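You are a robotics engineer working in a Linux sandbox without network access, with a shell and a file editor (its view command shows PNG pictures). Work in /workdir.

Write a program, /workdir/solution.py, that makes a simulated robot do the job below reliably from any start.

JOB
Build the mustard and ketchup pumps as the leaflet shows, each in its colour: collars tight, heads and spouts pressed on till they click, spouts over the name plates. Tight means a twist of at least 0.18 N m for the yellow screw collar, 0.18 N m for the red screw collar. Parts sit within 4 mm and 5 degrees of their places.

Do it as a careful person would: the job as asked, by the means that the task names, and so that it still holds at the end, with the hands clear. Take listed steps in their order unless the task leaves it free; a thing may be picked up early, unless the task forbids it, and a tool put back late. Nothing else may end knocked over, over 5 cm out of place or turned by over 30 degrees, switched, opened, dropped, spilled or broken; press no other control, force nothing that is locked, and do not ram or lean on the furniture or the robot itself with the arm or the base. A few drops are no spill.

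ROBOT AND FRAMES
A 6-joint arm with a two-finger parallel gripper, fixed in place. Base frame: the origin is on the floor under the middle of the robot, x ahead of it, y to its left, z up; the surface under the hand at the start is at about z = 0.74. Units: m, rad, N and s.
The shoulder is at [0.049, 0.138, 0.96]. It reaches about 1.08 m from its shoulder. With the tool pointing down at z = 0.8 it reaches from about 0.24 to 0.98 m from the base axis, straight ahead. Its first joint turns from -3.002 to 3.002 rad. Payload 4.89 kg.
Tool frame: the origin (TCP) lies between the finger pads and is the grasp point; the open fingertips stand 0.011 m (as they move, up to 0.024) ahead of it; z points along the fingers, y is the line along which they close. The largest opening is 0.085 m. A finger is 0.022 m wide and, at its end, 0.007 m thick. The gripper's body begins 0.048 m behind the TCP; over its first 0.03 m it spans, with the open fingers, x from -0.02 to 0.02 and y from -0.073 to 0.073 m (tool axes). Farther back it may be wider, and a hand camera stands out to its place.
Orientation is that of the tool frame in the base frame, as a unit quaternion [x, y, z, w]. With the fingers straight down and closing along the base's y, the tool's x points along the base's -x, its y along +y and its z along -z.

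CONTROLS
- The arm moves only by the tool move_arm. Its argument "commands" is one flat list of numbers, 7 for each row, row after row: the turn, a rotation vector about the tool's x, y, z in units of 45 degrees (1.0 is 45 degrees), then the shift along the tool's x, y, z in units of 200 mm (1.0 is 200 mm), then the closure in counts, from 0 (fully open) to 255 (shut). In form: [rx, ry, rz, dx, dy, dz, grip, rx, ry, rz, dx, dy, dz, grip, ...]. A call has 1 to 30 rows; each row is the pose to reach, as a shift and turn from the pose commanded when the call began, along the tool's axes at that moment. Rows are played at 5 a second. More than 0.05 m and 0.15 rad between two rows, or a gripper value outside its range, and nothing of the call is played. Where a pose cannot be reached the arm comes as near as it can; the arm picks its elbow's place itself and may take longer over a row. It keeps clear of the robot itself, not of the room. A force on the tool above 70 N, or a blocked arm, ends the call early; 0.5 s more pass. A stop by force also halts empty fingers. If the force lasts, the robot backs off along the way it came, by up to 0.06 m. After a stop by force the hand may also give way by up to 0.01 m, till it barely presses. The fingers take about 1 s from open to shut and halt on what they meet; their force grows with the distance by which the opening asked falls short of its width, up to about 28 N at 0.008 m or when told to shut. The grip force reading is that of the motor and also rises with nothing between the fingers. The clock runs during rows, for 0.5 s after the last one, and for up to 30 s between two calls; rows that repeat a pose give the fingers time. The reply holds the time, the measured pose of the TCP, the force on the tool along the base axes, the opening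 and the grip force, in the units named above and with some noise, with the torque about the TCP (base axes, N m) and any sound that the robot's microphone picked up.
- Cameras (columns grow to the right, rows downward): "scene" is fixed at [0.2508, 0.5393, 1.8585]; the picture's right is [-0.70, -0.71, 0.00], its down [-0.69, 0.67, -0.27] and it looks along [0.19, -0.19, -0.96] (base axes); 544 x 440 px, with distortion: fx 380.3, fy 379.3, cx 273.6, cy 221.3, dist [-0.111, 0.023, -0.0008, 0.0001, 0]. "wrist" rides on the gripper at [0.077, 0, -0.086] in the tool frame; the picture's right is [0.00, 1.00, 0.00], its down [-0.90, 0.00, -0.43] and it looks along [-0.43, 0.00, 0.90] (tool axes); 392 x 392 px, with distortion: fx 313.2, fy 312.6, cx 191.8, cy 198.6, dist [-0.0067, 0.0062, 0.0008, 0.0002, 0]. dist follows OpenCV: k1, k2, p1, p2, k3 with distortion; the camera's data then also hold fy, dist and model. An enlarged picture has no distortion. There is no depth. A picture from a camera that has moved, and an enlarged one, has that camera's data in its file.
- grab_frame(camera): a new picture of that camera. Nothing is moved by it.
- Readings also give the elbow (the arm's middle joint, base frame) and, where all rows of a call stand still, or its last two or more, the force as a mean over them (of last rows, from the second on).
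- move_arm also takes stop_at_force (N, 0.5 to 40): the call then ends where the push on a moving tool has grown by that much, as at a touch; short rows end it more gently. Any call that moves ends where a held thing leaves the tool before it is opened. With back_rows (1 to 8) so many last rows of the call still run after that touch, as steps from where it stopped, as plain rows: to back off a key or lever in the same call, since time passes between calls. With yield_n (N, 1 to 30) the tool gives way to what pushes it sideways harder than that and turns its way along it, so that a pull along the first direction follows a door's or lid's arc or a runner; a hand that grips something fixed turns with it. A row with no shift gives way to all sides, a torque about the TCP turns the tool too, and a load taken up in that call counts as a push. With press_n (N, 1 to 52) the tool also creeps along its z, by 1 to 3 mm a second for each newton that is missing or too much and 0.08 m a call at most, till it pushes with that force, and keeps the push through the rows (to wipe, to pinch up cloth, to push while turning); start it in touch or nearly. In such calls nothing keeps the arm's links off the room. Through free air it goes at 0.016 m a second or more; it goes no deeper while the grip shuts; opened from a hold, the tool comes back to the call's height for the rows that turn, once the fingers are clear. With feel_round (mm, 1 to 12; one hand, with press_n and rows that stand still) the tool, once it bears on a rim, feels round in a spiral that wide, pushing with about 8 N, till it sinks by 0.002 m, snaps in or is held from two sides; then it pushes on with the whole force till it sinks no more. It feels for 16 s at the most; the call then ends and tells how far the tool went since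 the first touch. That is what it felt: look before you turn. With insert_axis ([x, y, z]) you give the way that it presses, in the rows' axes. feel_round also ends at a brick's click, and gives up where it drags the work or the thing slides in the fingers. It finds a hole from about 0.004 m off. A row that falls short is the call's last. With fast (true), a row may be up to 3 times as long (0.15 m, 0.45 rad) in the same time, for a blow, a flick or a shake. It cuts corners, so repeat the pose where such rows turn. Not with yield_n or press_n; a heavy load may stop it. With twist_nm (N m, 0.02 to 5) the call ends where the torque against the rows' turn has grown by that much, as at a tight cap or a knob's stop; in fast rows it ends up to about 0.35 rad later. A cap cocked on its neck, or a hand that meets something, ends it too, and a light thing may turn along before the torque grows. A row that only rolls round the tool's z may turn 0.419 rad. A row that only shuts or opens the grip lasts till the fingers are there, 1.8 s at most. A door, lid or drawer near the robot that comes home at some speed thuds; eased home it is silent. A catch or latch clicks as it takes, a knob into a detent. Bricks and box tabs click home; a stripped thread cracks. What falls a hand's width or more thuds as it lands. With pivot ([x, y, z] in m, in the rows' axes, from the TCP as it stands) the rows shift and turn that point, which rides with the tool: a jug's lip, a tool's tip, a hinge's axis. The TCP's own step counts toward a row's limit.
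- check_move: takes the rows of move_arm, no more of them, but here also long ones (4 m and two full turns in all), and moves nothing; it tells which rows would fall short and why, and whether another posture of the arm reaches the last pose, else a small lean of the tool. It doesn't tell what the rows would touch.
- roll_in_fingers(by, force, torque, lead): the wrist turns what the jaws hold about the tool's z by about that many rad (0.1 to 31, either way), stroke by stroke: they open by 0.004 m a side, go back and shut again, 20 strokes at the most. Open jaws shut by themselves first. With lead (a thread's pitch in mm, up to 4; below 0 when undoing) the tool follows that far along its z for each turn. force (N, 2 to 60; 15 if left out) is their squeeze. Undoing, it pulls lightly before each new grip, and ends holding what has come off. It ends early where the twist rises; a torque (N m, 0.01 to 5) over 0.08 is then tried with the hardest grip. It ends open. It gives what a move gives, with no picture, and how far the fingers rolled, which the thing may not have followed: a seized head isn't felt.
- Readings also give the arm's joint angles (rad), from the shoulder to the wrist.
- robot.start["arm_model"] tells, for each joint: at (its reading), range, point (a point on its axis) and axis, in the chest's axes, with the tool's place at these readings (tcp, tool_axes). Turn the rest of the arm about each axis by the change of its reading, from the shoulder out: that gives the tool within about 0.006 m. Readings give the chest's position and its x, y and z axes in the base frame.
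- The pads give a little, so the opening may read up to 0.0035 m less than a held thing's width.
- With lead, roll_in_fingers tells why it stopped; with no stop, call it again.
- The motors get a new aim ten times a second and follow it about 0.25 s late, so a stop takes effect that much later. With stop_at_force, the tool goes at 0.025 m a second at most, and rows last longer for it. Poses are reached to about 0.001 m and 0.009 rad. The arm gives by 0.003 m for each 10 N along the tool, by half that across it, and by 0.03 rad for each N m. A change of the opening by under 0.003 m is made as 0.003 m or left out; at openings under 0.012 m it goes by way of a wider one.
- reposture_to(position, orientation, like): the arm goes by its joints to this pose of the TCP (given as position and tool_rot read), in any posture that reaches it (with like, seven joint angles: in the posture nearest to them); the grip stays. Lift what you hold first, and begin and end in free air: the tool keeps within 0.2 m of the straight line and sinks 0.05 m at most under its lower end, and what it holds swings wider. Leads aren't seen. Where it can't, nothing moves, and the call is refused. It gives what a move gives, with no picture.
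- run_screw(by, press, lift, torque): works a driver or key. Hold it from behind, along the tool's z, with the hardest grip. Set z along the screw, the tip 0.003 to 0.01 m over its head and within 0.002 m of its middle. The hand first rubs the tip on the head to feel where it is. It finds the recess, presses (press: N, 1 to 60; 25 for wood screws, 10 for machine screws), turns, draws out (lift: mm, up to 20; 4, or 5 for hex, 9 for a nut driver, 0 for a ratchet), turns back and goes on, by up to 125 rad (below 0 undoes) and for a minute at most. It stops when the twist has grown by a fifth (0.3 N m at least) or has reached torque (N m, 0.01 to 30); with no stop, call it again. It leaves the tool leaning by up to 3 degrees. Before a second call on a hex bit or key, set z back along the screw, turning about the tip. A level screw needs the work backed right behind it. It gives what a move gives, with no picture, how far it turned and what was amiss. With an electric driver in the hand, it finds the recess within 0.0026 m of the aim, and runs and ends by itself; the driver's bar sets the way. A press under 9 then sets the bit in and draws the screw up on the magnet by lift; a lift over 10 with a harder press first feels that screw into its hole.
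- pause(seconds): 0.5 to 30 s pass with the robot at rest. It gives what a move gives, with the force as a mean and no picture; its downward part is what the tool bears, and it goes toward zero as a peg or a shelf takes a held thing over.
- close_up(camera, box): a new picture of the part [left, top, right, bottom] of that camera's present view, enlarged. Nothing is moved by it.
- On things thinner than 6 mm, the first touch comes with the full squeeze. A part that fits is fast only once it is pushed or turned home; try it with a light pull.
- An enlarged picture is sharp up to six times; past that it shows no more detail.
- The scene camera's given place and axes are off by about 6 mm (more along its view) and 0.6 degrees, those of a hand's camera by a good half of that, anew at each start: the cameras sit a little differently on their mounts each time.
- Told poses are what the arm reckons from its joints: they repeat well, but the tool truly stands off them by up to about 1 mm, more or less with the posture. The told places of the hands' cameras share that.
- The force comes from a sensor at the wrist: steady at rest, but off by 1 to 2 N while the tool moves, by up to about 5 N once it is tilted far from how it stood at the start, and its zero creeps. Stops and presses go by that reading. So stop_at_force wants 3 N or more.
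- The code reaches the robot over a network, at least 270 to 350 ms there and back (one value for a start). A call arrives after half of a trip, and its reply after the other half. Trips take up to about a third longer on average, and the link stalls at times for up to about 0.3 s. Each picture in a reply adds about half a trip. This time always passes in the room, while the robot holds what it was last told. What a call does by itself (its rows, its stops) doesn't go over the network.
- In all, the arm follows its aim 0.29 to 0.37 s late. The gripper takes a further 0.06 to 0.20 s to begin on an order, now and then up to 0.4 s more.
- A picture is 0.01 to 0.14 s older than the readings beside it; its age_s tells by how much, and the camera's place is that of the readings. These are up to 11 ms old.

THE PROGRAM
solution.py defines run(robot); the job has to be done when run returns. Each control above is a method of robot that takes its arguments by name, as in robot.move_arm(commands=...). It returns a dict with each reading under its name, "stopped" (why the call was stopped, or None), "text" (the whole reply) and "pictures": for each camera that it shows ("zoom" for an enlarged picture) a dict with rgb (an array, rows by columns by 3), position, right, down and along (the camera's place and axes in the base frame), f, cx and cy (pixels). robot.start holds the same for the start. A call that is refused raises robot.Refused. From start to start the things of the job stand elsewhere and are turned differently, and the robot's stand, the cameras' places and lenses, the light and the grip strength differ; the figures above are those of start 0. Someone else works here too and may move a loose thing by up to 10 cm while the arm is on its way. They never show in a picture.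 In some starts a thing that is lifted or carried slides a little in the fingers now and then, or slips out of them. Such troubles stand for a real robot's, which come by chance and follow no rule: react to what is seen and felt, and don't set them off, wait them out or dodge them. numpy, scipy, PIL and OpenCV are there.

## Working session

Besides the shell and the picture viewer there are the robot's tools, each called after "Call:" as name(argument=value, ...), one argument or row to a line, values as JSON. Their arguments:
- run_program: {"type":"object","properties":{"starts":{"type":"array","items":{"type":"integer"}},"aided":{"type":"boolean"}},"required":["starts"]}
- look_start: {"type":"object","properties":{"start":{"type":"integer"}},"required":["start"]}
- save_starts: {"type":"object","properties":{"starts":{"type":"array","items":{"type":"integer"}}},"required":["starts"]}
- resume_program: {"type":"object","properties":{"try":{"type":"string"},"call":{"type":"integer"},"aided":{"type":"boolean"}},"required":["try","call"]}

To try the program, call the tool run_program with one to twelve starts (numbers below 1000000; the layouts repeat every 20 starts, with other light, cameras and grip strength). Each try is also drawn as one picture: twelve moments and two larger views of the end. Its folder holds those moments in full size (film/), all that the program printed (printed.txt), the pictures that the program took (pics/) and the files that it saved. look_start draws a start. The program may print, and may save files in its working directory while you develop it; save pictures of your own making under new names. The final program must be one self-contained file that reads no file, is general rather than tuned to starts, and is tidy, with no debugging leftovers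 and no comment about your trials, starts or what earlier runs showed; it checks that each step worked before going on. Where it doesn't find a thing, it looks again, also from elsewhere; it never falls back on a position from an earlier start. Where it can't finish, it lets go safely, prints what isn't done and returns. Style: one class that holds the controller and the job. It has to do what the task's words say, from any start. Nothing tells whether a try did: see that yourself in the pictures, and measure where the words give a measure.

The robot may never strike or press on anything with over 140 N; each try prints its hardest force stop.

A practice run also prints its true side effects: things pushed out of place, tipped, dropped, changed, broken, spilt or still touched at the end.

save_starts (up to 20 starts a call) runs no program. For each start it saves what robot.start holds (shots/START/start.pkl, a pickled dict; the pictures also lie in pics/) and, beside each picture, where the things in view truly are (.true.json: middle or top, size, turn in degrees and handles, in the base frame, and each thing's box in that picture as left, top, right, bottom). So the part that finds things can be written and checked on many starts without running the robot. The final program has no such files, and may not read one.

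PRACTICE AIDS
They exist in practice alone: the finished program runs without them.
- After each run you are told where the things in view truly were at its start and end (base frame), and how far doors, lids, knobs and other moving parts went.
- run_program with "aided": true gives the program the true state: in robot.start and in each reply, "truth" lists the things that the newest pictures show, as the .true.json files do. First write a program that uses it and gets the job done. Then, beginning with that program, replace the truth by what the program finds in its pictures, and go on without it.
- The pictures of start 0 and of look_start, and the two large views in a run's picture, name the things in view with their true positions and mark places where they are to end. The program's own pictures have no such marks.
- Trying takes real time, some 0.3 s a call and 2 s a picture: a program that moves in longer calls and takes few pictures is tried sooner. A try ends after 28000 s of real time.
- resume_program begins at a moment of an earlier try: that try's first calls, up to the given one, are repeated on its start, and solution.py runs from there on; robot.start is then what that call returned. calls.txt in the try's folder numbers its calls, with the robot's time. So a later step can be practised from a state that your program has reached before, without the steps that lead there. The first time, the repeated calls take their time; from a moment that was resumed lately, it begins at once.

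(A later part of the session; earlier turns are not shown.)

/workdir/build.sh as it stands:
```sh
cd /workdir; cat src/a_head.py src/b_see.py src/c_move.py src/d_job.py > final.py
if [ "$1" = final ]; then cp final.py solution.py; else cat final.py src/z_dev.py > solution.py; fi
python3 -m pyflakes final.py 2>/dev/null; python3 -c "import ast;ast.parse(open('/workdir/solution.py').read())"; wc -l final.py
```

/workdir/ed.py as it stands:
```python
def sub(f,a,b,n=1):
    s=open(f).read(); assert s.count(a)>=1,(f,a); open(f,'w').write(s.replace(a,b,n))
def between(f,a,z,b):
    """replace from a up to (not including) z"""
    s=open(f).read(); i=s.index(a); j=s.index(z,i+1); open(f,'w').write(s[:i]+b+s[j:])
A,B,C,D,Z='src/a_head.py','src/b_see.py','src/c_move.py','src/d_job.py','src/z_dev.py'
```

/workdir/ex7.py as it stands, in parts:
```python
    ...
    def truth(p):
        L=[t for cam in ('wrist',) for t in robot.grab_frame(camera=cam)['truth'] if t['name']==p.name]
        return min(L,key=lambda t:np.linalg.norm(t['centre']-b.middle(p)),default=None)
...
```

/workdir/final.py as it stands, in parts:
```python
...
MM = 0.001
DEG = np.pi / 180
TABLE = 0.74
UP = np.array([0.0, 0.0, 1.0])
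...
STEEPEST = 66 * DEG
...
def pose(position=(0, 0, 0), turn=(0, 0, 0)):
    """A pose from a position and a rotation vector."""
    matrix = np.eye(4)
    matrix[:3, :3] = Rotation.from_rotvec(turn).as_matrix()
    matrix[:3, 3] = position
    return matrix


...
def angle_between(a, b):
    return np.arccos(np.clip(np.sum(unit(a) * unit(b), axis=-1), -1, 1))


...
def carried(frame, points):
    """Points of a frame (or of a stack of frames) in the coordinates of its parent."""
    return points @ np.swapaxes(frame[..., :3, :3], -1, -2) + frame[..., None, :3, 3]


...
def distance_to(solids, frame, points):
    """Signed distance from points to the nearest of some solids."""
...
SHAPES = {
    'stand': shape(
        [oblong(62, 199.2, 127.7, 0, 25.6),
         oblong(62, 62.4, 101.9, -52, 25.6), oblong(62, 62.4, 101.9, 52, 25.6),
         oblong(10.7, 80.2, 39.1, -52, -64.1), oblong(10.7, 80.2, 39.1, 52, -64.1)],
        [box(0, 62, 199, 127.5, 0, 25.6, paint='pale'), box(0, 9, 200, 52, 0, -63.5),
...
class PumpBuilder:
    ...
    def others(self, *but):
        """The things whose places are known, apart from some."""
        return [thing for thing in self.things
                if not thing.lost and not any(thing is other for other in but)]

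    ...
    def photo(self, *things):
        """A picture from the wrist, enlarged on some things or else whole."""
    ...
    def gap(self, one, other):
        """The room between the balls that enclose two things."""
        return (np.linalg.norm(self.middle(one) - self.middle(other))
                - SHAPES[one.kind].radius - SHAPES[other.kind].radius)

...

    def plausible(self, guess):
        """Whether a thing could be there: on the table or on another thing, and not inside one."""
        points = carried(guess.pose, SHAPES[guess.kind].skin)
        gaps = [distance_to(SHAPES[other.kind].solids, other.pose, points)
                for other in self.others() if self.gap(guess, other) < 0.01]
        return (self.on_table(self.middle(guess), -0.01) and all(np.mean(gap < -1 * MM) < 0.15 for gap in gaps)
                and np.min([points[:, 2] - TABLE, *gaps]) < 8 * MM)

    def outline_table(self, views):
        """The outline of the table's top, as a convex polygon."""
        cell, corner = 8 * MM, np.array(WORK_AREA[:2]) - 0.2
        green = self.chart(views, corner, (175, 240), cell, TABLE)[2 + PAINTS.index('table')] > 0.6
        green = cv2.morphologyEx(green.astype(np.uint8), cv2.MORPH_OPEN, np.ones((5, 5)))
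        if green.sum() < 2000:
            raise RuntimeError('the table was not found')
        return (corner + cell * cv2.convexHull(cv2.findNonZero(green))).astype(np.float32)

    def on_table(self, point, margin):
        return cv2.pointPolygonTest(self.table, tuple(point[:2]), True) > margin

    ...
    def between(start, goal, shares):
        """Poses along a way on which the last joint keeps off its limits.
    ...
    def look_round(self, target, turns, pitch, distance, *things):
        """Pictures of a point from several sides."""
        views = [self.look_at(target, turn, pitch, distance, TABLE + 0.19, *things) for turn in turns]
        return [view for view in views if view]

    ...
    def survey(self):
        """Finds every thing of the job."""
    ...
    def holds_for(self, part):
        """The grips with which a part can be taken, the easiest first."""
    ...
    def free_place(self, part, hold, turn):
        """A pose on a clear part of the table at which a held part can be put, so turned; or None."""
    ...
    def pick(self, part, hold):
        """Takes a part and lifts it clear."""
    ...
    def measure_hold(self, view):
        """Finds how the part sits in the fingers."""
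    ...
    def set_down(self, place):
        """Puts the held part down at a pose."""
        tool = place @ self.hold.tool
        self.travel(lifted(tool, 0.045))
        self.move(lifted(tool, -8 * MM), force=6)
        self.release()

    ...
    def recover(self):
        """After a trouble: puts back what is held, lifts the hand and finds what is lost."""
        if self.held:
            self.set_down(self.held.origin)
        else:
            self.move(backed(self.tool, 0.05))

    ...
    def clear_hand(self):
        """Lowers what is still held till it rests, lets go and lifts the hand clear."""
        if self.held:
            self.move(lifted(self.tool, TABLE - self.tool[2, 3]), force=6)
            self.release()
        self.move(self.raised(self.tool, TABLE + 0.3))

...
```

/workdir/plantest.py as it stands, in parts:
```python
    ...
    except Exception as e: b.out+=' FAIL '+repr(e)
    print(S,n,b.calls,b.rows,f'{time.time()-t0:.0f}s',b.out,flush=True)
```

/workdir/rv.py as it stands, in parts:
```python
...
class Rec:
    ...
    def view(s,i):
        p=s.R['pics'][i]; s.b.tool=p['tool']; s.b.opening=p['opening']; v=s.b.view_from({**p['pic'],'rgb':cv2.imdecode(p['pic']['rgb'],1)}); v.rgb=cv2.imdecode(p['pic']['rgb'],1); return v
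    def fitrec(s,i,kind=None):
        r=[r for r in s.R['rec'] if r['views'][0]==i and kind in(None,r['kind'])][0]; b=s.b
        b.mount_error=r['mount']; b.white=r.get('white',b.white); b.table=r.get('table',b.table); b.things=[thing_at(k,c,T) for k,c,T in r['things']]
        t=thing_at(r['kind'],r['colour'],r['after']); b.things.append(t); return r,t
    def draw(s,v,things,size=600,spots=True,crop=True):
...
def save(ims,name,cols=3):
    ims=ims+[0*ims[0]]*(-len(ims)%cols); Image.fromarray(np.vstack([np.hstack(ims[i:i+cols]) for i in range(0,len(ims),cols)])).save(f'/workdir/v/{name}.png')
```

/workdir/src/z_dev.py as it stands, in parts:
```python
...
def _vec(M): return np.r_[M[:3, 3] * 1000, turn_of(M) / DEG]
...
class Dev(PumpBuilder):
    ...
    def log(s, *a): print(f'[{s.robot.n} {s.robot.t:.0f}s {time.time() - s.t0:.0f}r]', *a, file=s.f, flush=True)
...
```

Call:
run_program(
  starts=[2,3,5,6],
  aided=true,
)

```text
start 2: the program ran to its end; ended at 279 s after 149 calls; force stops 0; side effects: none; picture: runs/021_start2/film.png
truly, at the start (base frame, m): pump stand middle [0.657, 0.209, 0.771], turned 91.0 degrees; sauce well middle [0.397, 0.224, 0.787], turned -168.0 degrees; yellow pump plate middle [0.443, 0.617, 0.755], turned -100.0 degrees; pump barrel middle [0.6, 0.663, 0.799], turned 77.0 degrees; yellow plunger middle [0.665, 0.445, 0.822], turned -85.0 degrees; sauce well middle [0.309, 0.044, 0.787], turned 105.0 degrees; red pump plate middle [0.548, -0.023, 0.755], turned -46.0 degrees; pump barrel middle [0.598, -0.142, 0.799], turned 74.0 degrees; red plunger middle [0.705, -0.06, 0.822], turned -67.0 degrees; yellow screw collar middle [0.83, 0.491, 0.752], turned 126.0 degrees; yellow pump head middle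 [0.494, 0.431, 0.753], turned -94.0 degrees; yellow spout middle [0.634, 0.523, 0.788], turned -85.0 degrees; red screw collar middle [0.576, -0.22, 0.752], turned -178.0 degrees; red pump head middle [0.499, 0.147, 0.753], turned 26.0 degrees; red spout middle [0.713, -0.144, 0.788], turned -67.0 degrees; drying block middle [0.665, 0.445, 0.757], turned -85.0 degrees
truly, at the end (base frame, m): pump stand middle [0.657, 0.209, 0.771], turned 91.0 degrees; sauce well middle [0.397, 0.224, 0.787], turned -168.0 degrees; yellow pump plate middle [0.443, 0.617, 0.755], turned -100.0 degrees; pump barrel middle [0.6, 0.663, 0.799], turned 77.0 degrees; yellow plunger middle [0.665, 0.445, 0.822], turned -85.0 degrees; sauce well middle [0.309, 0.044, 0.787], turned 105.0 degrees; red pump plate middle [0.548, -0.023, 0.755], turned -46.0 degrees; pump barrel middle [0.598, -0.142, 0.799], turned 74.0 degrees; red plunger middle [0.705, -0.06, 0.822], turned -67.0 degrees; yellow screw collar middle [0.83, 0.491, 0.752], turned 126.0 degrees; yellow pump head middle [0.494, 0.431, 0.753], turned -94.0 degrees; yellow spout middle [0.634, 0.523, 0.788], turned -85.0 degrees; red screw collar middle [0.576, -0.22, 0.752], turned -178.0 degrees; red pump head middle [0.499, 0.147, 0.753], turned 26.0 degrees; red spout middle [0.713, -0.144, 0.788], turned -67.0 degrees; drying block middle [0.665, 0.445, 0.757], turned -85.0 degrees
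Stopped: a plunger was not found. Not done: yellow well, red well, yellow plate, red plate, yellow barrel, red barrel, yellow plunger, red plunger, yellow collar, red collar, yellow head, red head, yellow spout, red spout.

start 3: the program ran to its end; ended at 200 s after 91 calls; force stops 0; side effects: none; picture: runs/021_start3/film.png
truly, at the start (base frame, m): pump stand middle [0.699, 0.201, 0.771], turned -151.0 degrees; sauce well middle [0.551, 0.388, 0.787], turned -110.0 degrees; yellow pump plate middle [0.62, 0.485, 0.755], turned -101.0 degrees; pump barrel middle [0.825, 0.574, 0.799], turned -155.0 degrees; yellow plunger middle [0.736, 0.491, 0.822], turned -85.0 degrees; sauce well middle [0.493, 0.045, 0.787], turned 34.0 degrees; red pump plate middle [0.688, -0.051, 0.755], turned 0.0 degrees; pump barrel middle [0.55, -0.236, 0.799], turned 145.0 degrees; red plunger middle [0.779, -0.111, 0.822], turned -87.0 degrees; yellow screw collar middle [0.661, 0.662, 0.752], turned 150.0 degrees; yellow pump head middle [0.496, 0.165, 0.753], turned 162.0 degrees; yellow spout middle [0.705, 0.569, 0.788], turned -85.0 degrees; red screw collar middle [0.539, -0.116, 0.752], turned -2.0 degrees; red pump head middle [0.403, 0.019, 0.753], turned 9.0 degrees; red spout middle [0.759, -0.192, 0.788], turned -87.0 degrees
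truly, at the end (base frame, m): pump stand middle [0.699, 0.201, 0.771], turned -151.0 degrees; sauce well middle [0.58, 0.382, 0.787], turned -137.0 degrees; yellow pump plate middle [0.632, 0.536, 0.755], turned -100.0 degrees; pump barrel middle [0.825, 0.574, 0.799], turned -155.0 degrees; yellow plunger middle [0.736, 0.491, 0.822], turned -85.0 degrees; sauce well middle [0.493, 0.045, 0.787], turned 34.0 degrees; red pump plate middle [0.688, -0.051, 0.755], turned 0.0 degrees; pump barrel middle [0.55, -0.236, 0.799], turned 145.0 degrees; red plunger middle [0.779, -0.111, 0.822], turned -87.0 degrees; yellow screw collar middle [0.661, 0.662, 0.752], turned 150.0 degrees; yellow pump head middle [0.496, 0.165, 0.753], turned 162.0 degrees; yellow spout middle [0.705, 0.569, 0.788], turned -85.0 degrees; red screw collar middle [0.539, -0.116, 0.752], turned -2.0 degrees; red pump head middle [0.403, 0.019, 0.753], turned 9.0 degrees; red spout middle [0.759, -0.192, 0.788], turned -87.0 degrees; drying block middle [0.736, 0.491, 0.757], turned -85.0 degrees
yellow well: the well was lost: dropped on purpose
search_at
    guesses = [*islice(self.candidates(part.kind, part.colour, views, area, ways_to_lie(part.kind)), 14),
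                       ~~~~~~~~~~~~~~~^^^^^^^^^^^^^^^^^^^^^^^^^^^^^^^^^^^^^^^^^^^^^^^^^^^^^^^^^^^^^
  File "solution.py", line 636, in candidates
    score = self.stencil_score(stencil, charts, yaw, cell, rim)
  File "solution.py", line 619, in stencil_score
    score *= (total.clip(0) / len(rows)) ** (1 if channel is None else 1 / (len(stencil) - 1))
                                                                       ~~^~~~~~~~~~~~~~~~~~~~
ZeroDivisionError: division by zero

start 5: the program ran to its end; ended at 279 s after 149 calls; force stops 0; side effects: none; picture: runs/021_start5/film.png
truly, at the start (base frame, m): pump stand middle [0.473, 0.299, 0.771], turned -19.0 degrees; sauce well middle [0.607, 0.654, 0.787], turned 124.0 degrees; yellow pump plate middle [0.387, 0.573, 0.755], turned 36.0 degrees; pump barrel middle [0.625, 0.117, 0.799], turned 105.0 degrees; yellow plunger middle [0.734, 0.437, 0.822], turned -94.0 degrees; sauce well middle [0.676, 0.217, 0.787], turned 10.0 degrees; red pump plate middle [0.375, -0.066, 0.755], turned 70.0 degrees; pump barrel middle [0.493, 0.066, 0.799], turned 11.0 degrees; red plunger middle [0.733, -0.047, 0.822], turned -93.0 degrees; yellow screw collar middle [0.606, 0.532, 0.752], turned -27.0 degrees; yellow pump head middle [0.483, 0.519, 0.753], turned -29.0 degrees; yellow spout middle [0.715, 0.518, 0.788], turned -94.0 degrees; red pump head middle [0.528, -0.058, 0.753], turned -58.0 degrees; red spout middle [0.704, -0.125, 0.788], turned -93.0 degrees; drying block middle [0.733, -0.047, 0.757], turned -93.0 degrees
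truly, at the end (base frame, m): pump stand middle [0.473, 0.299, 0.771], turned -19.0 degrees; sauce well middle [0.607, 0.654, 0.787], turned 124.0 degrees; yellow pump plate middle [0.387, 0.573, 0.755], turned 36.0 degrees; pump barrel middle [0.625, 0.117, 0.799], turned 105.0 degrees; yellow plunger middle [0.734, 0.437, 0.822], turned -94.0 degrees; sauce well middle [0.676, 0.217, 0.787], turned 10.0 degrees; red pump plate middle [0.375, -0.066, 0.755], turned 70.0 degrees; pump barrel middle [0.493, 0.066, 0.799], turned 11.0 degrees; red plunger middle [0.733, -0.047, 0.822], turned -93.0 degrees; yellow screw collar middle [0.606, 0.532, 0.752], turned -27.0 degrees; yellow pump head middle [0.483, 0.519, 0.753], turned -29.0 degrees; yellow spout middle [0.715, 0.518, 0.788], turned -94.0 degrees; red screw collar middle [0.449, -0.248, 0.752], turned 49.0 degrees; red pump head middle [0.528, -0.058, 0.753], turned -58.0 degrees; red spout middle [0.704, -0.125, 0.788], turned -93.0 degrees; drying block middle [0.734, 0.437, 0.757], turned -94.0 degrees
Stopped: a plunger was not found. Not done: yellow well, red well, yellow plate, red plate, yellow barrel, red barrel, yellow plunger, red plunger, yellow collar, red collar, yellow head, red head, yellow spout, red spout.

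start 6: the program ran to its end; ended at 283 s after 147 calls; force stops 0; side effects: none; picture: runs/021_start6/film.png
truly, at the start (base frame, m): pump stand middle [0.611, 0.298, 0.771], turned 2.0 degrees; sauce well middle [0.453, 0.714, 0.787], turned -95.0 degrees; yellow pump plate middle [0.614, 0.763, 0.755], turned 103.0 degrees; pump barrel middle [0.634, 0.432, 0.799], turned -110.0 degrees; yellow plunger middle [0.748, 0.533, 0.822], turned -101.0 degrees; sauce well middle [0.614, 0.094, 0.787], turned 15.0 degrees; red pump plate middle [0.608, -0.043, 0.755], turned 28.0 degrees; pump barrel middle [0.411, -0.031, 0.799], turned -178.0 degrees; red plunger middle [0.754, -0.006, 0.822], turned -71.0 degrees; yellow screw collar middle [0.633, 0.564, 0.752], turned -55.0 degrees; yellow pump head middle [0.55, 0.587, 0.753], turned -9.0 degrees; yellow spout middle [0.74, 0.616, 0.788], turned -101.0 degrees; red screw collar middle [0.444, 0.2, 0.752], turned 43.0 degrees; red spout middle [0.756, -0.09, 0.788], turned -71.0 degrees; drying block middle [0.754, -0.006, 0.757], turned -71.0 degrees
truly, at the end (base frame, m): pump stand middle [0.611, 0.298, 0.771], turned 2.0 degrees; sauce well middle [0.453, 0.714, 0.787], turned -95.0 degrees; yellow pump plate middle [0.614, 0.763, 0.755], turned 103.0 degrees; pump barrel middle [0.634, 0.432, 0.799], turned -110.0 degrees; yellow plunger middle [0.748, 0.533, 0.822], turned -101.0 degrees; sauce well middle [0.614, 0.094, 0.787], turned 15.0 degrees; red pump plate middle [0.608, -0.043, 0.755], turned 28.0 degrees; pump barrel middle [0.411, -0.031, 0.799], turned -178.0 degrees; red plunger middle [0.754, -0.006, 0.822], turned -71.0 degrees; yellow screw collar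 middle [0.633, 0.564, 0.752], turned -55.0 degrees; yellow pump head middle [0.55, 0.587, 0.753], turned -9.0 degrees; yellow spout middle [0.74, 0.616, 0.788], turned -101.0 degrees; red screw collar middle [0.444, 0.2, 0.752], turned 43.0 degrees; red pump head middle [0.48, -0.137, 0.753], turned 62.0 degrees; red spout middle [0.756, -0.09, 0.788], turned -71.0 degrees; drying block middle [0.748, 0.533, 0.757], turned -101.0 degrees
Stopped: a plunger was not found. Not done: yellow well, red well, yellow plate, red plate, yellow barrel, red barrel, yellow plunger, red plunger, yellow collar, red collar, yellow head, red head, yellow spout, red spout.
```

```bash
cd /workdir && for s in 2 3 5 6; do grep -E "weigh|white|fit block|detect" runs/021_start$s/log.txt | cut -c1-200 | head -$([ $s = 2 ] && echo 22 || echo 19) | tail -$([ $s = 2 ] && echo 22 || echo 5); echo; done
```

```text
[39 57s 36r]  detect stand None 12 [0.20] 0.20/0.00 at [654, 209, 771] inc 0 truth_err [-2.99 -0.28  0.  ] yaw -0.4 tilt 0.0/0
[39 57s 67r]  detect leaflet None 12 [0.29] 0.29/0.00 at [899, 122, 872] inc 0 truth_err [ 0.18 -0.15 -1.  ] yaw 0.5 tilt 0.0/0
[54 101s 92r]  white [1.06 1.01 0.93]
[54 101s 101r]  detect block None 12 [0.30] 0.30/0.00 at [704, -62, 757] inc 0 truth_err [-0.78 -1.62  0.  ] yaw -0.5 tilt 0.0/0
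[54 101s 108r]  detect block None 12 [0.30] 0.30/0.00 at [704, -62, 757] inc 0 truth_err [-0.78 -1.62  0.  ] yaw -0.5 tilt 0.0/0
[54 101s 116r]  detect well None 12 [0.52] 0.52/0.00 at [309, 43, 788] inc 0 truth_err [-0.04 -0.75  0.5 ] yaw 0.0 tilt 0.0/0
[54 101s 123r]  detect well None 12 [0.43] 0.43/0.00 at [397, 223, 788] inc 0 truth_err [-0.37 -1.35  0.5 ] yaw -0.7 tilt 0.0/0
[54 101s 134r]  detect barrel None 12 [0.14] 0.14/0.00 at [600, 661, 800] inc 0 truth_err [-0.28 -1.59  0.5 ] yaw -0.0 tilt 0.0/0
[54 101s 143r]  detect barrel None 12 [0.12] 0.12/0.00 at [598, -143, 800] inc 0 truth_err [-0.14 -1.06  0.5 ] yaw 0.0 tilt 0.0/0
[54 101s 172r]  detect plate yellow 12 [0.21] 0.21/0.00 at [443, 616, 754] inc 0 truth_err [-0.21 -1.41 -1.  ] yaw -0.3 tilt 0.0/0
[54 101s 201r]  detect plate red 12 [0.35] 0.35/0.00 at [547, -24, 754] inc 0 truth_err [-1.32 -1.48 -1.  ] yaw -0.1 tilt 0.0/0
[54 101s 214r]  detect collar yellow 12 [0.37] 0.37/0.00 at [830, 490, 752] inc 0 truth_err [-0.17 -1.32  0.  ] yaw 0.0 tilt 0.0/0
[54 101s 226r]  detect collar red 12 [0.33] 0.33/0.00 at [575, -221, 752] inc 0 truth_err [-1.06 -1.33  0.  ] yaw 0.0 tilt 0.0/0
[54 101s 234r]  detect head yellow 12 [0.40] 0.40/0.00 at [493, 429, 753] inc 0 truth_err [-0.76 -2.45  0.  ] yaw 0.0 tilt 0.0/0
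[54 101s 240r]  detect head red 12 [0.41] 0.41/0.00 at [498, 145, 753] inc 0 truth_err [-0.91 -2.04  0.  ] yaw -0.0 tilt 0.0/0
[61 144s 255r]   fit block v18 m=0.67 paint=0.68  d [-0.35  0.79  0.  ] [ 0.    0.   -0.24] truth_err [-1.13 -0.83  0.  ] yaw -0.7 tilt 0.0/0 
[67 153s 260r]   fit block v20 m=0.65 paint=0.67  d [-0.21  0.96  0.  ] [ 0.    0.   -0.24] truth_err [-0.99 -0.66  0.  ] yaw -0.7 tilt 0.0/0 
[67 153s 260r]  weigh 2 plunger v18  []
[108 212s 290r]  weigh 2 plunger v18  []
[148 276s 323r]  weigh 2 plunger v18  []

[56 103s 243r]  detect head red 12 [0.52] 0.52/0.00 at [403, 20, 753] inc 0 truth_err [-0.4   0.98  0.  ] yaw 0.0 tilt 0.0/0
[62 145s 257r]   fit block v18 m=0.54 paint=0.74  d [-0.6  -0.65  0.  ] [ 0.    0.   -0.15] truth_err [-0.32  0.71 -0.  ] yaw -0.0 tilt 0.0/0 
[68 155s 262r]   fit block v20 m=0.56 paint=0.74  d [-0.03  0.8   0.  ] [ 0.    0.   -0.08] truth_err [-0.52  1.77  0.  ] yaw -0.1 tilt 0.0/0 
[68 155s 263r]  weigh 2 plunger v18 0.58/0.58 at [736, 493, 821] inc 0 truth_err [ 0.3   1.71 -1.01] yaw 0.0 tilt 0.2/0
[68 155s 263r]  weigh 1 plunger v18 0.57/0.57 at [780, -110, 821] inc 0 truth_err [ 0.54  0.57 -1.  ] yaw -0.0 tilt 0.2/0

[56 103s 238r]  detect head red 12 [0.58] 0.58/0.00 at [527, -58, 753] inc 0 truth_err [-1.28  0.01  0.  ] yaw 0.0 tilt 0.0/0
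[63 147s 253r]   fit block v18 m=0.58 paint=0.72  d [-0.28  1.14  0.  ] [ 0.    0.   -0.01] truth_err [-1.35  1.52  0.  ] yaw 0.1 tilt 0.0/0 
[69 156s 258r]   fit block v20 m=0.59 paint=0.71  d [-0.31  1.08  0.  ] [ 0.  0. -0.] truth_err [-1.38  1.46  0.  ] yaw 0.1 tilt 0.0/0 
[69 156s 258r]  weigh 2 plunger v18  []
[110 216s 289r]  weigh 2 plunger v18  []

[54 101s 237r]  detect head red 12 [0.45] 0.45/0.00 at [481, -138, 753] inc 0 truth_err [ 1.43 -0.88  0.  ] yaw 0.0 tilt 0.0/0
[61 145s 252r]   fit block v18 m=0.54 paint=0.74  d [-0.54  0.59  0.  ] [0.   0.   0.46] truth_err [ 0.41  0.19 -0.  ] yaw -0.1 tilt 0.0/0 
[67 155s 257r]   fit block v20 m=0.54 paint=0.72  d [-0.5   0.55  0.  ] [0.  0.  0.5] truth_err [ 0.46  0.15 -0.  ] yaw -0.1 tilt 0.0/0 
[67 155s 257r]  weigh 2 plunger v18  []
[108 216s 288r]  weigh 2 plunger v18  []
```

```bash
cd /workdir && cat > e3.py <<'E'
from ed import *
between(B,"    def plausible(","    def outline_table(",'''    def plausible(self, guess):
        """Whether a thing could be there: on the table or on another thing, and not inside one."""
        middle = self.middle(guess)
        points = carried(guess.pose, SHAPES[guess.kind].skin)
        drop = points[:, 2].min() - TABLE
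        for other in self.others():
            if self.gap(guess, other) < 0.01:
                solids = SHAPES[other.kind].solids
                if np.mean(distance_to(solids, other.pose, 0.7 * points + 0.3 * middle) < 0) > 0.15:
                    return False
                drop = min(drop, distance_to(solids, other.pose, points).min())
        return drop < 8 * MM and self.on_table(middle, -0.01)

''')
sub(B,"1 / (len(stencil) - 1))","1 / max(len(stencil) - 1, 1))")
E
python3 e3.py; sh build.sh; cat > ex9.py <<'E'
class Show(Dev):
    """practice experiment: turns parts over in front of the scene camera"""
    def run(s):
        s.survey()
        for kind in ('collar', 'head', 'plate', 'well'):
            part = [t for t in s.things if t.kind == kind and t.colour in (None, 'yellow')][0]
            hold = s.holds_for(part)[0]
            for flip in range(2):
                holds = s.holds_for(part)
                opts = []
                for hold in holds:
                    for side in (1, -1):
                        turn = pose(turn=side * (90 + 90 * flip) * DEG * hold.tool[:3, 1])
                        tilt = angle_between((turn @ hold.tool)[:3, 2], -UP)
                        if tilt < STEEPEST: opts.append((hold.cost + (tilt / .52) ** 2, hold, turn))
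                for _, hold, turn in sorted(opts, key=lambda o: o[0])[:60]:
                    if (place := s.free_place(part, hold, turn)) is not None: break
                else: s.log('NOTE no way', kind, flip, len(holds), len(opts)); break
                try:
                    s.pick(part, hold); s.measure_hold(s.photo(part)); s.set_down(place)
                except RuntimeError as e:
                    s.log('TROUBLE', e); s.recover(); break
                n = len(s.pics); views = s.look_round(s.middle(part), (-75, 0, 75), 60, .33, part)
                s.log('NOTE shown', kind, flip, n, _vec(part.pose))
                s.fit(part, views, (3, 3, 2, 4, 4, 4), pose(s.middle(part)))
                s.look_round(s.middle(part), (0, 70, -70), 75, .42)
        s.clear_hand()
    def confirm(s, t, v, **k):
        try: super().confirm(t, v, **k)
        except RuntimeError: t.lost = False; s.log('NOTE unconfirmed')
def run(robot):
    d = Show(robot)
    try: d.run()
    except Exception: d.log(traceback.format_exc()); print(traceback.format_exc()[-600:])
    finally: d.log('END'); pickle.dump(dict(pics=d.pics, rec=d.rec), open('rec.pkl', 'wb'))
E
cat final.py src/z_dev.py ex9.py > solution.py
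cat > st.py <<'E'
# offline survey from recorded views: merits of the chosen thing and of the best false rival
from rv import *
import time
def test(run):
    R=Rec(run); b=R.b; n=[1]; truth={}
    for p in R.R['pics'][:22]:
        for t in p['truth']: truth[t['name'],round(t['centre'][1],2)]=t
    def look(*a): n[0]+=1; return R.view(n[0]-1)
    b.look_at=look; b.move=lambda *a:None; out=[]; F=b.fit; last=[]
    def fit(t,*a,**k): m=F(t,*a,**k); last.append((t,t.merit,m)); return m
    b.fit=fit; L=b.locate
    def locate(kind,colour,sweeps):
        last.clear(); t=L(kind,colour,sweeps)
        def true(g): return any(u['name'].endswith(kind) and (not colour or u['name'].startswith(colour)) and np.linalg.norm(u['centre']-b.middle(g))<.012 for u in truth.values())
        false=[g.merit for g,_,_ in last if not true(g) and g is not t]
        out.append(f"{kind[:4]} {t.merit:.2f}/{max(false,default=0):.2f}"+('' if true(t) or not truth else ' WRONG')); return t
    b.locate=locate; t0=time.time()
    try: b.survey()
    except Exception as e: out.append(repr(e)[:40])
    print(run,f'{time.time()-t0:.0f}s',' '.join(out),flush=True)
for run in sys.argv[1:]: test(run)
E
nohup python3 st.py 021_start2 021_start5 019_start13 019_start8 012_start117 012_start101 012_start107 012_start111 > st1.txt 2>&1 &
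```

```text
1284 final.py
```

Call:
run_program(
  starts=[2],
  aided=true,
)

```text
start 2: the program ran to its end; ended at 669 s after 349 calls; force stops 0; side effects: none; picture: runs/022_start2/film.png
truly, at the start (base frame, m): pump stand middle [0.657, 0.209, 0.771], turned 91.0 degrees; sauce well middle [0.397, 0.224, 0.787], turned -168.0 degrees; yellow pump plate middle [0.443, 0.617, 0.755], turned -100.0 degrees; pump barrel middle [0.6, 0.663, 0.799], turned 77.0 degrees; yellow plunger middle [0.665, 0.445, 0.822], turned -85.0 degrees; sauce well middle [0.309, 0.044, 0.787], turned 105.0 degrees; red pump plate middle [0.548, -0.023, 0.755], turned -46.0 degrees; pump barrel middle [0.598, -0.142, 0.799], turned 74.0 degrees; red plunger middle [0.705, -0.06, 0.822], turned -67.0 degrees; yellow screw collar middle [0.83, 0.491, 0.752], turned 126.0 degrees; yellow pump head middle [0.494, 0.431, 0.753], turned -94.0 degrees; yellow spout middle [0.634, 0.523, 0.788], turned -85.0 degrees; red screw collar middle [0.576, -0.22, 0.752], turned -178.0 degrees; red pump head middle [0.499, 0.147, 0.753], turned 26.0 degrees; red spout middle [0.713, -0.144, 0.788], turned -67.0 degrees; drying block middle [0.665, 0.445, 0.757], turned -85.0 degrees
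truly, at the end (base frame, m):
```

```bash
cd /workdir && cat st1.txt; sed -n '/weigh/,$p' runs/022_start2/log.txt | cut -c1-210 | grep -v "reply move_arm stopped: stopped in row"
```

```text
021_start2 61s stan 0.20/0.00 leaf 0.29/0.09 bloc 0.30/0.02 bloc 0.30/0.02 well 0.52/0.07 well 0.43/0.07 barr 0.14/0.04 barr 0.12/0.04 plat 0.21/0.04 plat 0.35/0.06 coll 0.37/0.05 coll 0.33/0.05 head 0.40/0.00 head 0.41/0.00 plun 0.52/0.00 plun 0.62/0.00 spou 0.54/0.44 spou 0.74/0.59
021_start5 59s stan 0.25/0.00 leaf 0.37/0.15 bloc 0.39/0.04 bloc 0.31/0.04 well 0.35/0.09 well 0.32/0.09 barr 0.19/0.04 barr 0.15/0.04 plat 0.35/0.05 plat 0.43/0.07 coll 0.45/0.04 coll 0.48/0.04 head 0.48/0.00 head 0.58/0.00 plun 0.45/0.00 plun 0.61/0.00 spou 0.64/0.45 spou 0.76/0.58
019_start13 57s stan 0.31/0.00 leaf 0.27/0.06 bloc 0.39/0.02 bloc 0.35/0.01 well 0.52/0.06 well 0.51/0.06 barr 0.26/0.04 barr 0.14/0.04 plat 0.48/0.08 plat 0.47/0.07 coll 0.35/0.04 coll 0.41/0.05 head 0.47/0.00 head 0.62/0.03 plun 0.68/0.00 plun 0.63/0.00 spou 0.71/0.57 spou 0.79/0.57
019_start8 59s stan 0.20/0.01 leaf 0.25/0.15 bloc 0.31/0.09 bloc 0.27/0.06 well 0.48/0.06 well 0.41/0.06 barr 0.25/0.06 barr 0.20/0.06 plat 0.22/0.03 plat 0.43/0.06 coll 0.44/0.04 coll 0.27/0.04 head 0.43/0.00 head 0.51/0.00 plun 0.67/0.00 plun 0.64/0.00 spou 0.70/0.54 spou 0.77/0.63
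Traceback (most recent call last):
  File "/workdir/st.py", line 21, in <module>
    for run in sys.argv[1:]: test(run)
                             ~~~~^^^^^
  File "/workdir/st.py", line 6, in test
    for p in R.R['pics'][:22]:
             ~~~^^^^^^^^
KeyError: 'pics'
[67 152s 128r]  weigh 2 plunger v18 0.63/0.63 at [665, 444, 821] inc 0 truth_err [ 0.27 -1.25 -1.01] yaw 0.0 tilt 0.3/0
[67 152s 129r]  weigh 1 plunger v18 0.64/0.64 at [705, -61, 821] inc 0 truth_err [-0.07 -0.87 -1.  ] yaw 0.0 tilt 0.2/0
[67 152s 130r]  weigh 8 spout v18 0.69/0.69 at [634, 522, 787] inc 1; 0.58/0.58 at [682, 526, 787] inc 1; 0.27/0.32 at [651, 6, 787] inc 0; 0.23/0.27 at [645, 360, 787] inc 1 truth_err [-0.16 -1.23 -1.  ] yaw -
[67 152s 131r]  weigh 6 spout v18 0.73/0.73 at [713, -145, 787] inc 1; 0.59/0.59 at [757, -125, 787] inc 1 truth_err [-0.35 -0.65 -1.  ] yaw 0.1 tilt 1.2/2
[67 152s 133r]  hold cost 2.34 centre [ 0.  0. 13.] tilt 40 roll -0.63 at [0.824, 0.479, 0.768]
[73 166s 140r]   fit collar v22 m=0.74 paint=0.93  d [0.88 1.18 0.02] [ 0.04 -0.01  0.  ] truth_err [0.83 0.48 0.02] yaw -0.0 tilt 0.0/0 
[76 171s 143r]   fit collar v23 m=0.80 paint=0.87  d [-0.09  0.24  0.17] [ 0.02 -0.   -0.  ] truth_err [0.73 0.71 0.19] yaw -0.0 tilt 0.1/0 
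[80 176s 148r]   fit collar v24 m=0.82 paint=0.85 hand d [-0.13 -0.56  0.12] [-0.12 -0.21  0.19] truth_err [0.18 0.18 0.74] yaw -0.0 tilt 0.2/0 
[80 176s 148r]  set_down [0.3  0.45 0.76]
[97 209s 170r] NOTE shown collar 0 25 [303.4  448.56 761.4  -91.05  11.83  35.45]
[97 209s 170r]   fit collar v25 m=0.65 paint=0.91  d [-0.52 -1.26  0.54] [0.38 0.1  0.65] truth_err [-0.27 -1.12  0.97] yaw 0.0 tilt 89.5/90 
[106 226s 180r]  hold cost 3.16 centre [ 0.  0. 13.] tilt 46 roll 1.78 at [0.303, 0.446, 0.776]
[112 236s 185r]   fit collar v31 m=0.78 paint=0.96  d [ 0.21 -0.   -0.04] [ 0.89  0.25 -0.05] truth_err [-0.06 -1.12  0.93] yaw 0.0 tilt 88.6/90 
[115 241s 188r]   fit collar v32 m=0.84 paint=0.96  d [ 0.33 -0.39  0.02] [-0.78 -0.22  0.14] truth_err [ 0.27 -1.51  0.95] yaw 0.0 tilt 89.4/90 
[119 246s 192r]   fit collar v33 m=0.86 paint=0.97 hand d [-0.17  0.2  -0.48] [-0.01 -1.    0.03] truth_err [-0.12 -1.49 -0.16] yaw -0.0 tilt 89.7/90 
[119 246s 192r]  set_down [0.3  0.46 0.76]
[134 273s 208r] NOTE shown collar 1 34 [ 300.32  459.61  765.63 -142.72 -109.39   -0.11]
[134 273s 209r]   fit collar v34 m=0.53 paint=0.83  d [ 0.46 -1.15 -1.41] [-0.23  1.78 -0.02] truth_err [-0.23 -1.5   0.22] yaw -0.0 tilt 178.2/180 
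[143 289s 227r]  hold cost 2.30 centre [ 0.  0. 18.] tilt 40 roll 0.94 at [0.481, 0.432, 0.773]
[149 307s 235r]   fit head v40 m=0.73 paint=0.93  d [ 1.12  0.82 -0.04] [-0.01 -0.01 -0.  ] truth_err [ 0.31 -0.86 -0.04] yaw 0.0 tilt 0.0/0 
[152 312s 238r]   fit head v41 m=0.80 paint=0.87  d [0.59 0.16 0.15] [-0.    0.02 -0.  ] truth_err [ 0.9  -0.7   0.12] yaw 0.0 tilt 0.0/0 
[156 318s 242r]   fit head v42 m=0.85 paint=0.88 hand d [ 0.26 -0.   -0.06] [-0.01  0.08  0.01] truth_err [ 0.27 -0.2   0.21] yaw -0.0 tilt 0.3/0 
[156 318s 242r]  set_down [0.47 0.42 0.76]
[172 351s 259r] NOTE shown head 0 43 [ 472.39  416.66  756.43  123.01  -32.68 -127.16]
[172 351s 259r]   fit head v43 m=0.73 paint=0.82  d [ 0.42 -0.77  1.11] [ 0.07  0.27 -0.19] truth_err [ 0.24 -0.78  0.53] yaw -0.0 tilt 89.8/90 
[181 367s 275r]  hold cost 3.21 centre [ 0.  0. 18.] tilt 45 roll 0.48 at [0.471, 0.416, 0.774]
[187 382s 281r]   fit head v49 m=0.55 paint=0.95  d [ 0.78  0.06 -0.04] [-0.   -0.02  0.1 ] truth_err [ 1.02 -0.72  0.49] yaw -0.0 tilt 89.8/90 
[190 387s 284r]   fit head v50 m=0.82 paint=0.97  d [ 0.2   0.15 -0.04] [ 0.    0.01 -0.02] truth_err [ 1.21 -0.57  0.45] yaw 0.0 tilt 89.8/90 
[194 392s 287r]   fit head v51 m=0.79 paint=0.94 hand d [ 0.01 -0.17  0.53] [-0.04 -0.26  0.07] truth_err [ 0.88 -0.76  0.39] yaw -0.0 tilt 89.8/90 
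[194 392s 287r]  set_down [0.46 0.42 0.77]
[209 420s 301r] NOTE shown head 1 52 [ 460.49  420.19  767.48 -155.89   89.78   -0.05]
[209 420s 302r]   fit head v52 m=0.58 paint=0.88  d [ 0.19 -0.74 -0.83] [0.3  0.31 0.  ] truth_err [-0.31 -0.53  0.66] yaw 0.0 tilt 179.6/180 
[218 436s 316r]  hold cost 2.67 centre [ 0.  0. 13.] tilt 40 roll 1.11 at [0.433, 0.618, 0.764]
[224 451s 322r]   fit plate v58 m=0.73 paint=0.85  d [0.7  0.54 0.04] [-0.01 -0.   -0.02] truth_err [ 0.55 -0.43 -0.96] yaw 0.3 tilt 0.0/0 
[227 456s 324r]   fit plate v59 m=0.74 paint=0.70  d [ 0.73 -0.02  0.34] [-0.01 -0.05 -0.02] truth_err [ 1.26 -0.44 -0.62] yaw 0.3 tilt 0.1/0 
[231 462s 328r]   fit plate v60 m=0.72 paint=0.56 hand d [-0.85 -0.33  0.05] [ 0.12 -0.27 -0.05] truth_err [ 0.68 -0.42 -0.53] yaw 0.3 tilt 0.1/0 
[231 462s 328r]  set_down [0.41 0.62 0.79]
[245 487s 342r] NOTE shown plate 0 61 [406.28 623.15 788.54 -61.68  80.05 -80.11]
[245 487s 342r]   fit plate v61 m=0.63 paint=0.75  d [-0.21 -0.44  1.01] [0.15 0.26 0.25] truth_err [-1.39 -0.87  0.54] yaw 0.4 tilt 90.3/90 
[254 504s 352r]  hold cost 3.66 centre [ 0.  0. 13.] tilt 50 roll 1.28 at [0.408, 0.622, 0.799]
[260 513s 356r]   fit plate v67 m=0.00 paint=0.70  d [0. 0. 0.] [0. 0. 0.] truth_err [-1.39 -0.87  0.54] yaw 0.4 tilt 90.3/90 
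[260 513s 356r] NOTE unconfirmed
[263 518s 358r]   fit plate v68 m=0.00 paint=0.75  d [0. 0. 0.] [0. 0. 0.] truth_err [-1.39 -0.87  0.54] yaw 0.4 tilt 90.3/90 
[263 518s 358r] NOTE unconfirmed
[267 523s 362r]   fit plate v69 m=0.00 paint=0.68 hand d [-0. -0. -0.] [-0. -0. -0.] truth_err [-1.83  0.55  0.91] yaw 0.1 tilt 90.7/90 
[267 523s 362r]   fit plate v69 m=0.00 paint=0.68 hand d [-0. -0. -0.] [-0. -0. -0.] truth_err [-1.83  0.55  0.91] yaw 0.1 tilt 90.7/90 
[267 523s 362r]   fit plate v69 m=0.00 paint=0.68 hand d [-0. -0. -0.] [-0. -0. -0.] truth_err [-1.83  0.55  0.91] yaw 0.1 tilt 90.7/90 
[267 523s 362r] TROUBLE the plate is not seen in the fingers
[267 523s 362r]  set_down [0.41 0.62 0.79]
[272 532s 368r]  hold cost 2.74 centre [ 0.  0. 85.] tilt 35 roll 2.80 at [0.314, 0.044, 0.832]
[279 544s 374r]   fit well v70 m=0.70 paint=0.78  d [0.2  0.69 0.02] [-0.02  0.04  0.14] truth_err [ 0.28 -0.55  0.52] yaw 0.5 tilt 0.0/0 
[282 550s 377r]   fit well v71 m=0.57 paint=0.60  d [-0.27  0.32 -0.1 ] [-0.   -0.01 -0.02] truth_err [ 0.   -0.22  0.42] yaw 0.5 tilt 0.0/0 
[286 555s 381r]   fit well v72 m=0.59 paint=0.69 hand d [-0.91  0.3   0.28] [-0.03 -0.59  0.05] truth_err [-1.37 -0.68  0.53] yaw 0.4 tilt 0.5/0 
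[286 555s 381r]  set_down [ 0.48 -0.22  0.79]
[301 583s 396r] NOTE shown well 0 73 [ 484.24 -218.57  787.02  -29.4  -110.15  110.54]
[301 583s 396r]   fit well v73 m=0.56 paint=0.78  d [-0.24  0.03  1.45] [0.35 0.01 0.61] truth_err [0.26 0.32 0.67] yaw 0.6 tilt 90.1/90 
[310 599s 411r]  hold cost 5.78 centre [  0. -38.  48.] tilt 45 roll 1.61 at [0.463, -0.255, 0.833]
[316 614s 418r]   fit well v79 m=0.92 paint=0.73  d [-0.44 -0.44  0.01] [-0.17 -0.13 -0.37] truth_err [-0.18 -0.12  0.68] yaw 0.2 tilt 90.0/90 
[319 619s 420r]   fit well v80 m=0.93 paint=0.85  d [-0.01 -0.02  0.03] [-0.22  0.26  0.03] truth_err [-0.19 -0.14  0.7 ] yaw 0.3 tilt 89.7/90 
[323 624s 423r]   fit well v81 m=0.93 paint=0.79 hand d [-0.25 -0.   -0.23] [ 0.   -0.49 -0.  ] truth_err [-0.38 -0.37  0.56] yaw -0.0 tilt 89.6/90 
[323 624s 423r]  set_down [ 0.46 -0.26  0.83]
[339 651s 438r] NOTE shown well 1 82 [ 459.97 -259.9   834.82   46.37  173.91    0.09]
[339 651s 438r]   fit well v82 m=0.55 paint=0.70  d [ 0.13 -0.18  1.68] [-0.42 -0.31 -0.11] truth_err [ 0.13 -0.03  1.  ] yaw 0.0 tilt 179.5/180 
[349 669s 447r] END
```

```bash
cd /workdir && cat > t11.py <<'E'
from rv import *
R=Rec('022_start2'); ims=[]
for i,vs in ((34,(34,35)),(52,(52,53)),(61,(61,62,63)),(68,(68,)),(73,(73,74)),(82,(82,83))):
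    r,t=R.fitrec(i)
    for j in vs: ims.append(R.draw(R.view(j),[t],400,spots=False))
save(ims,'under',4)
E
python3 t11.py
```

```text
(no output)
```

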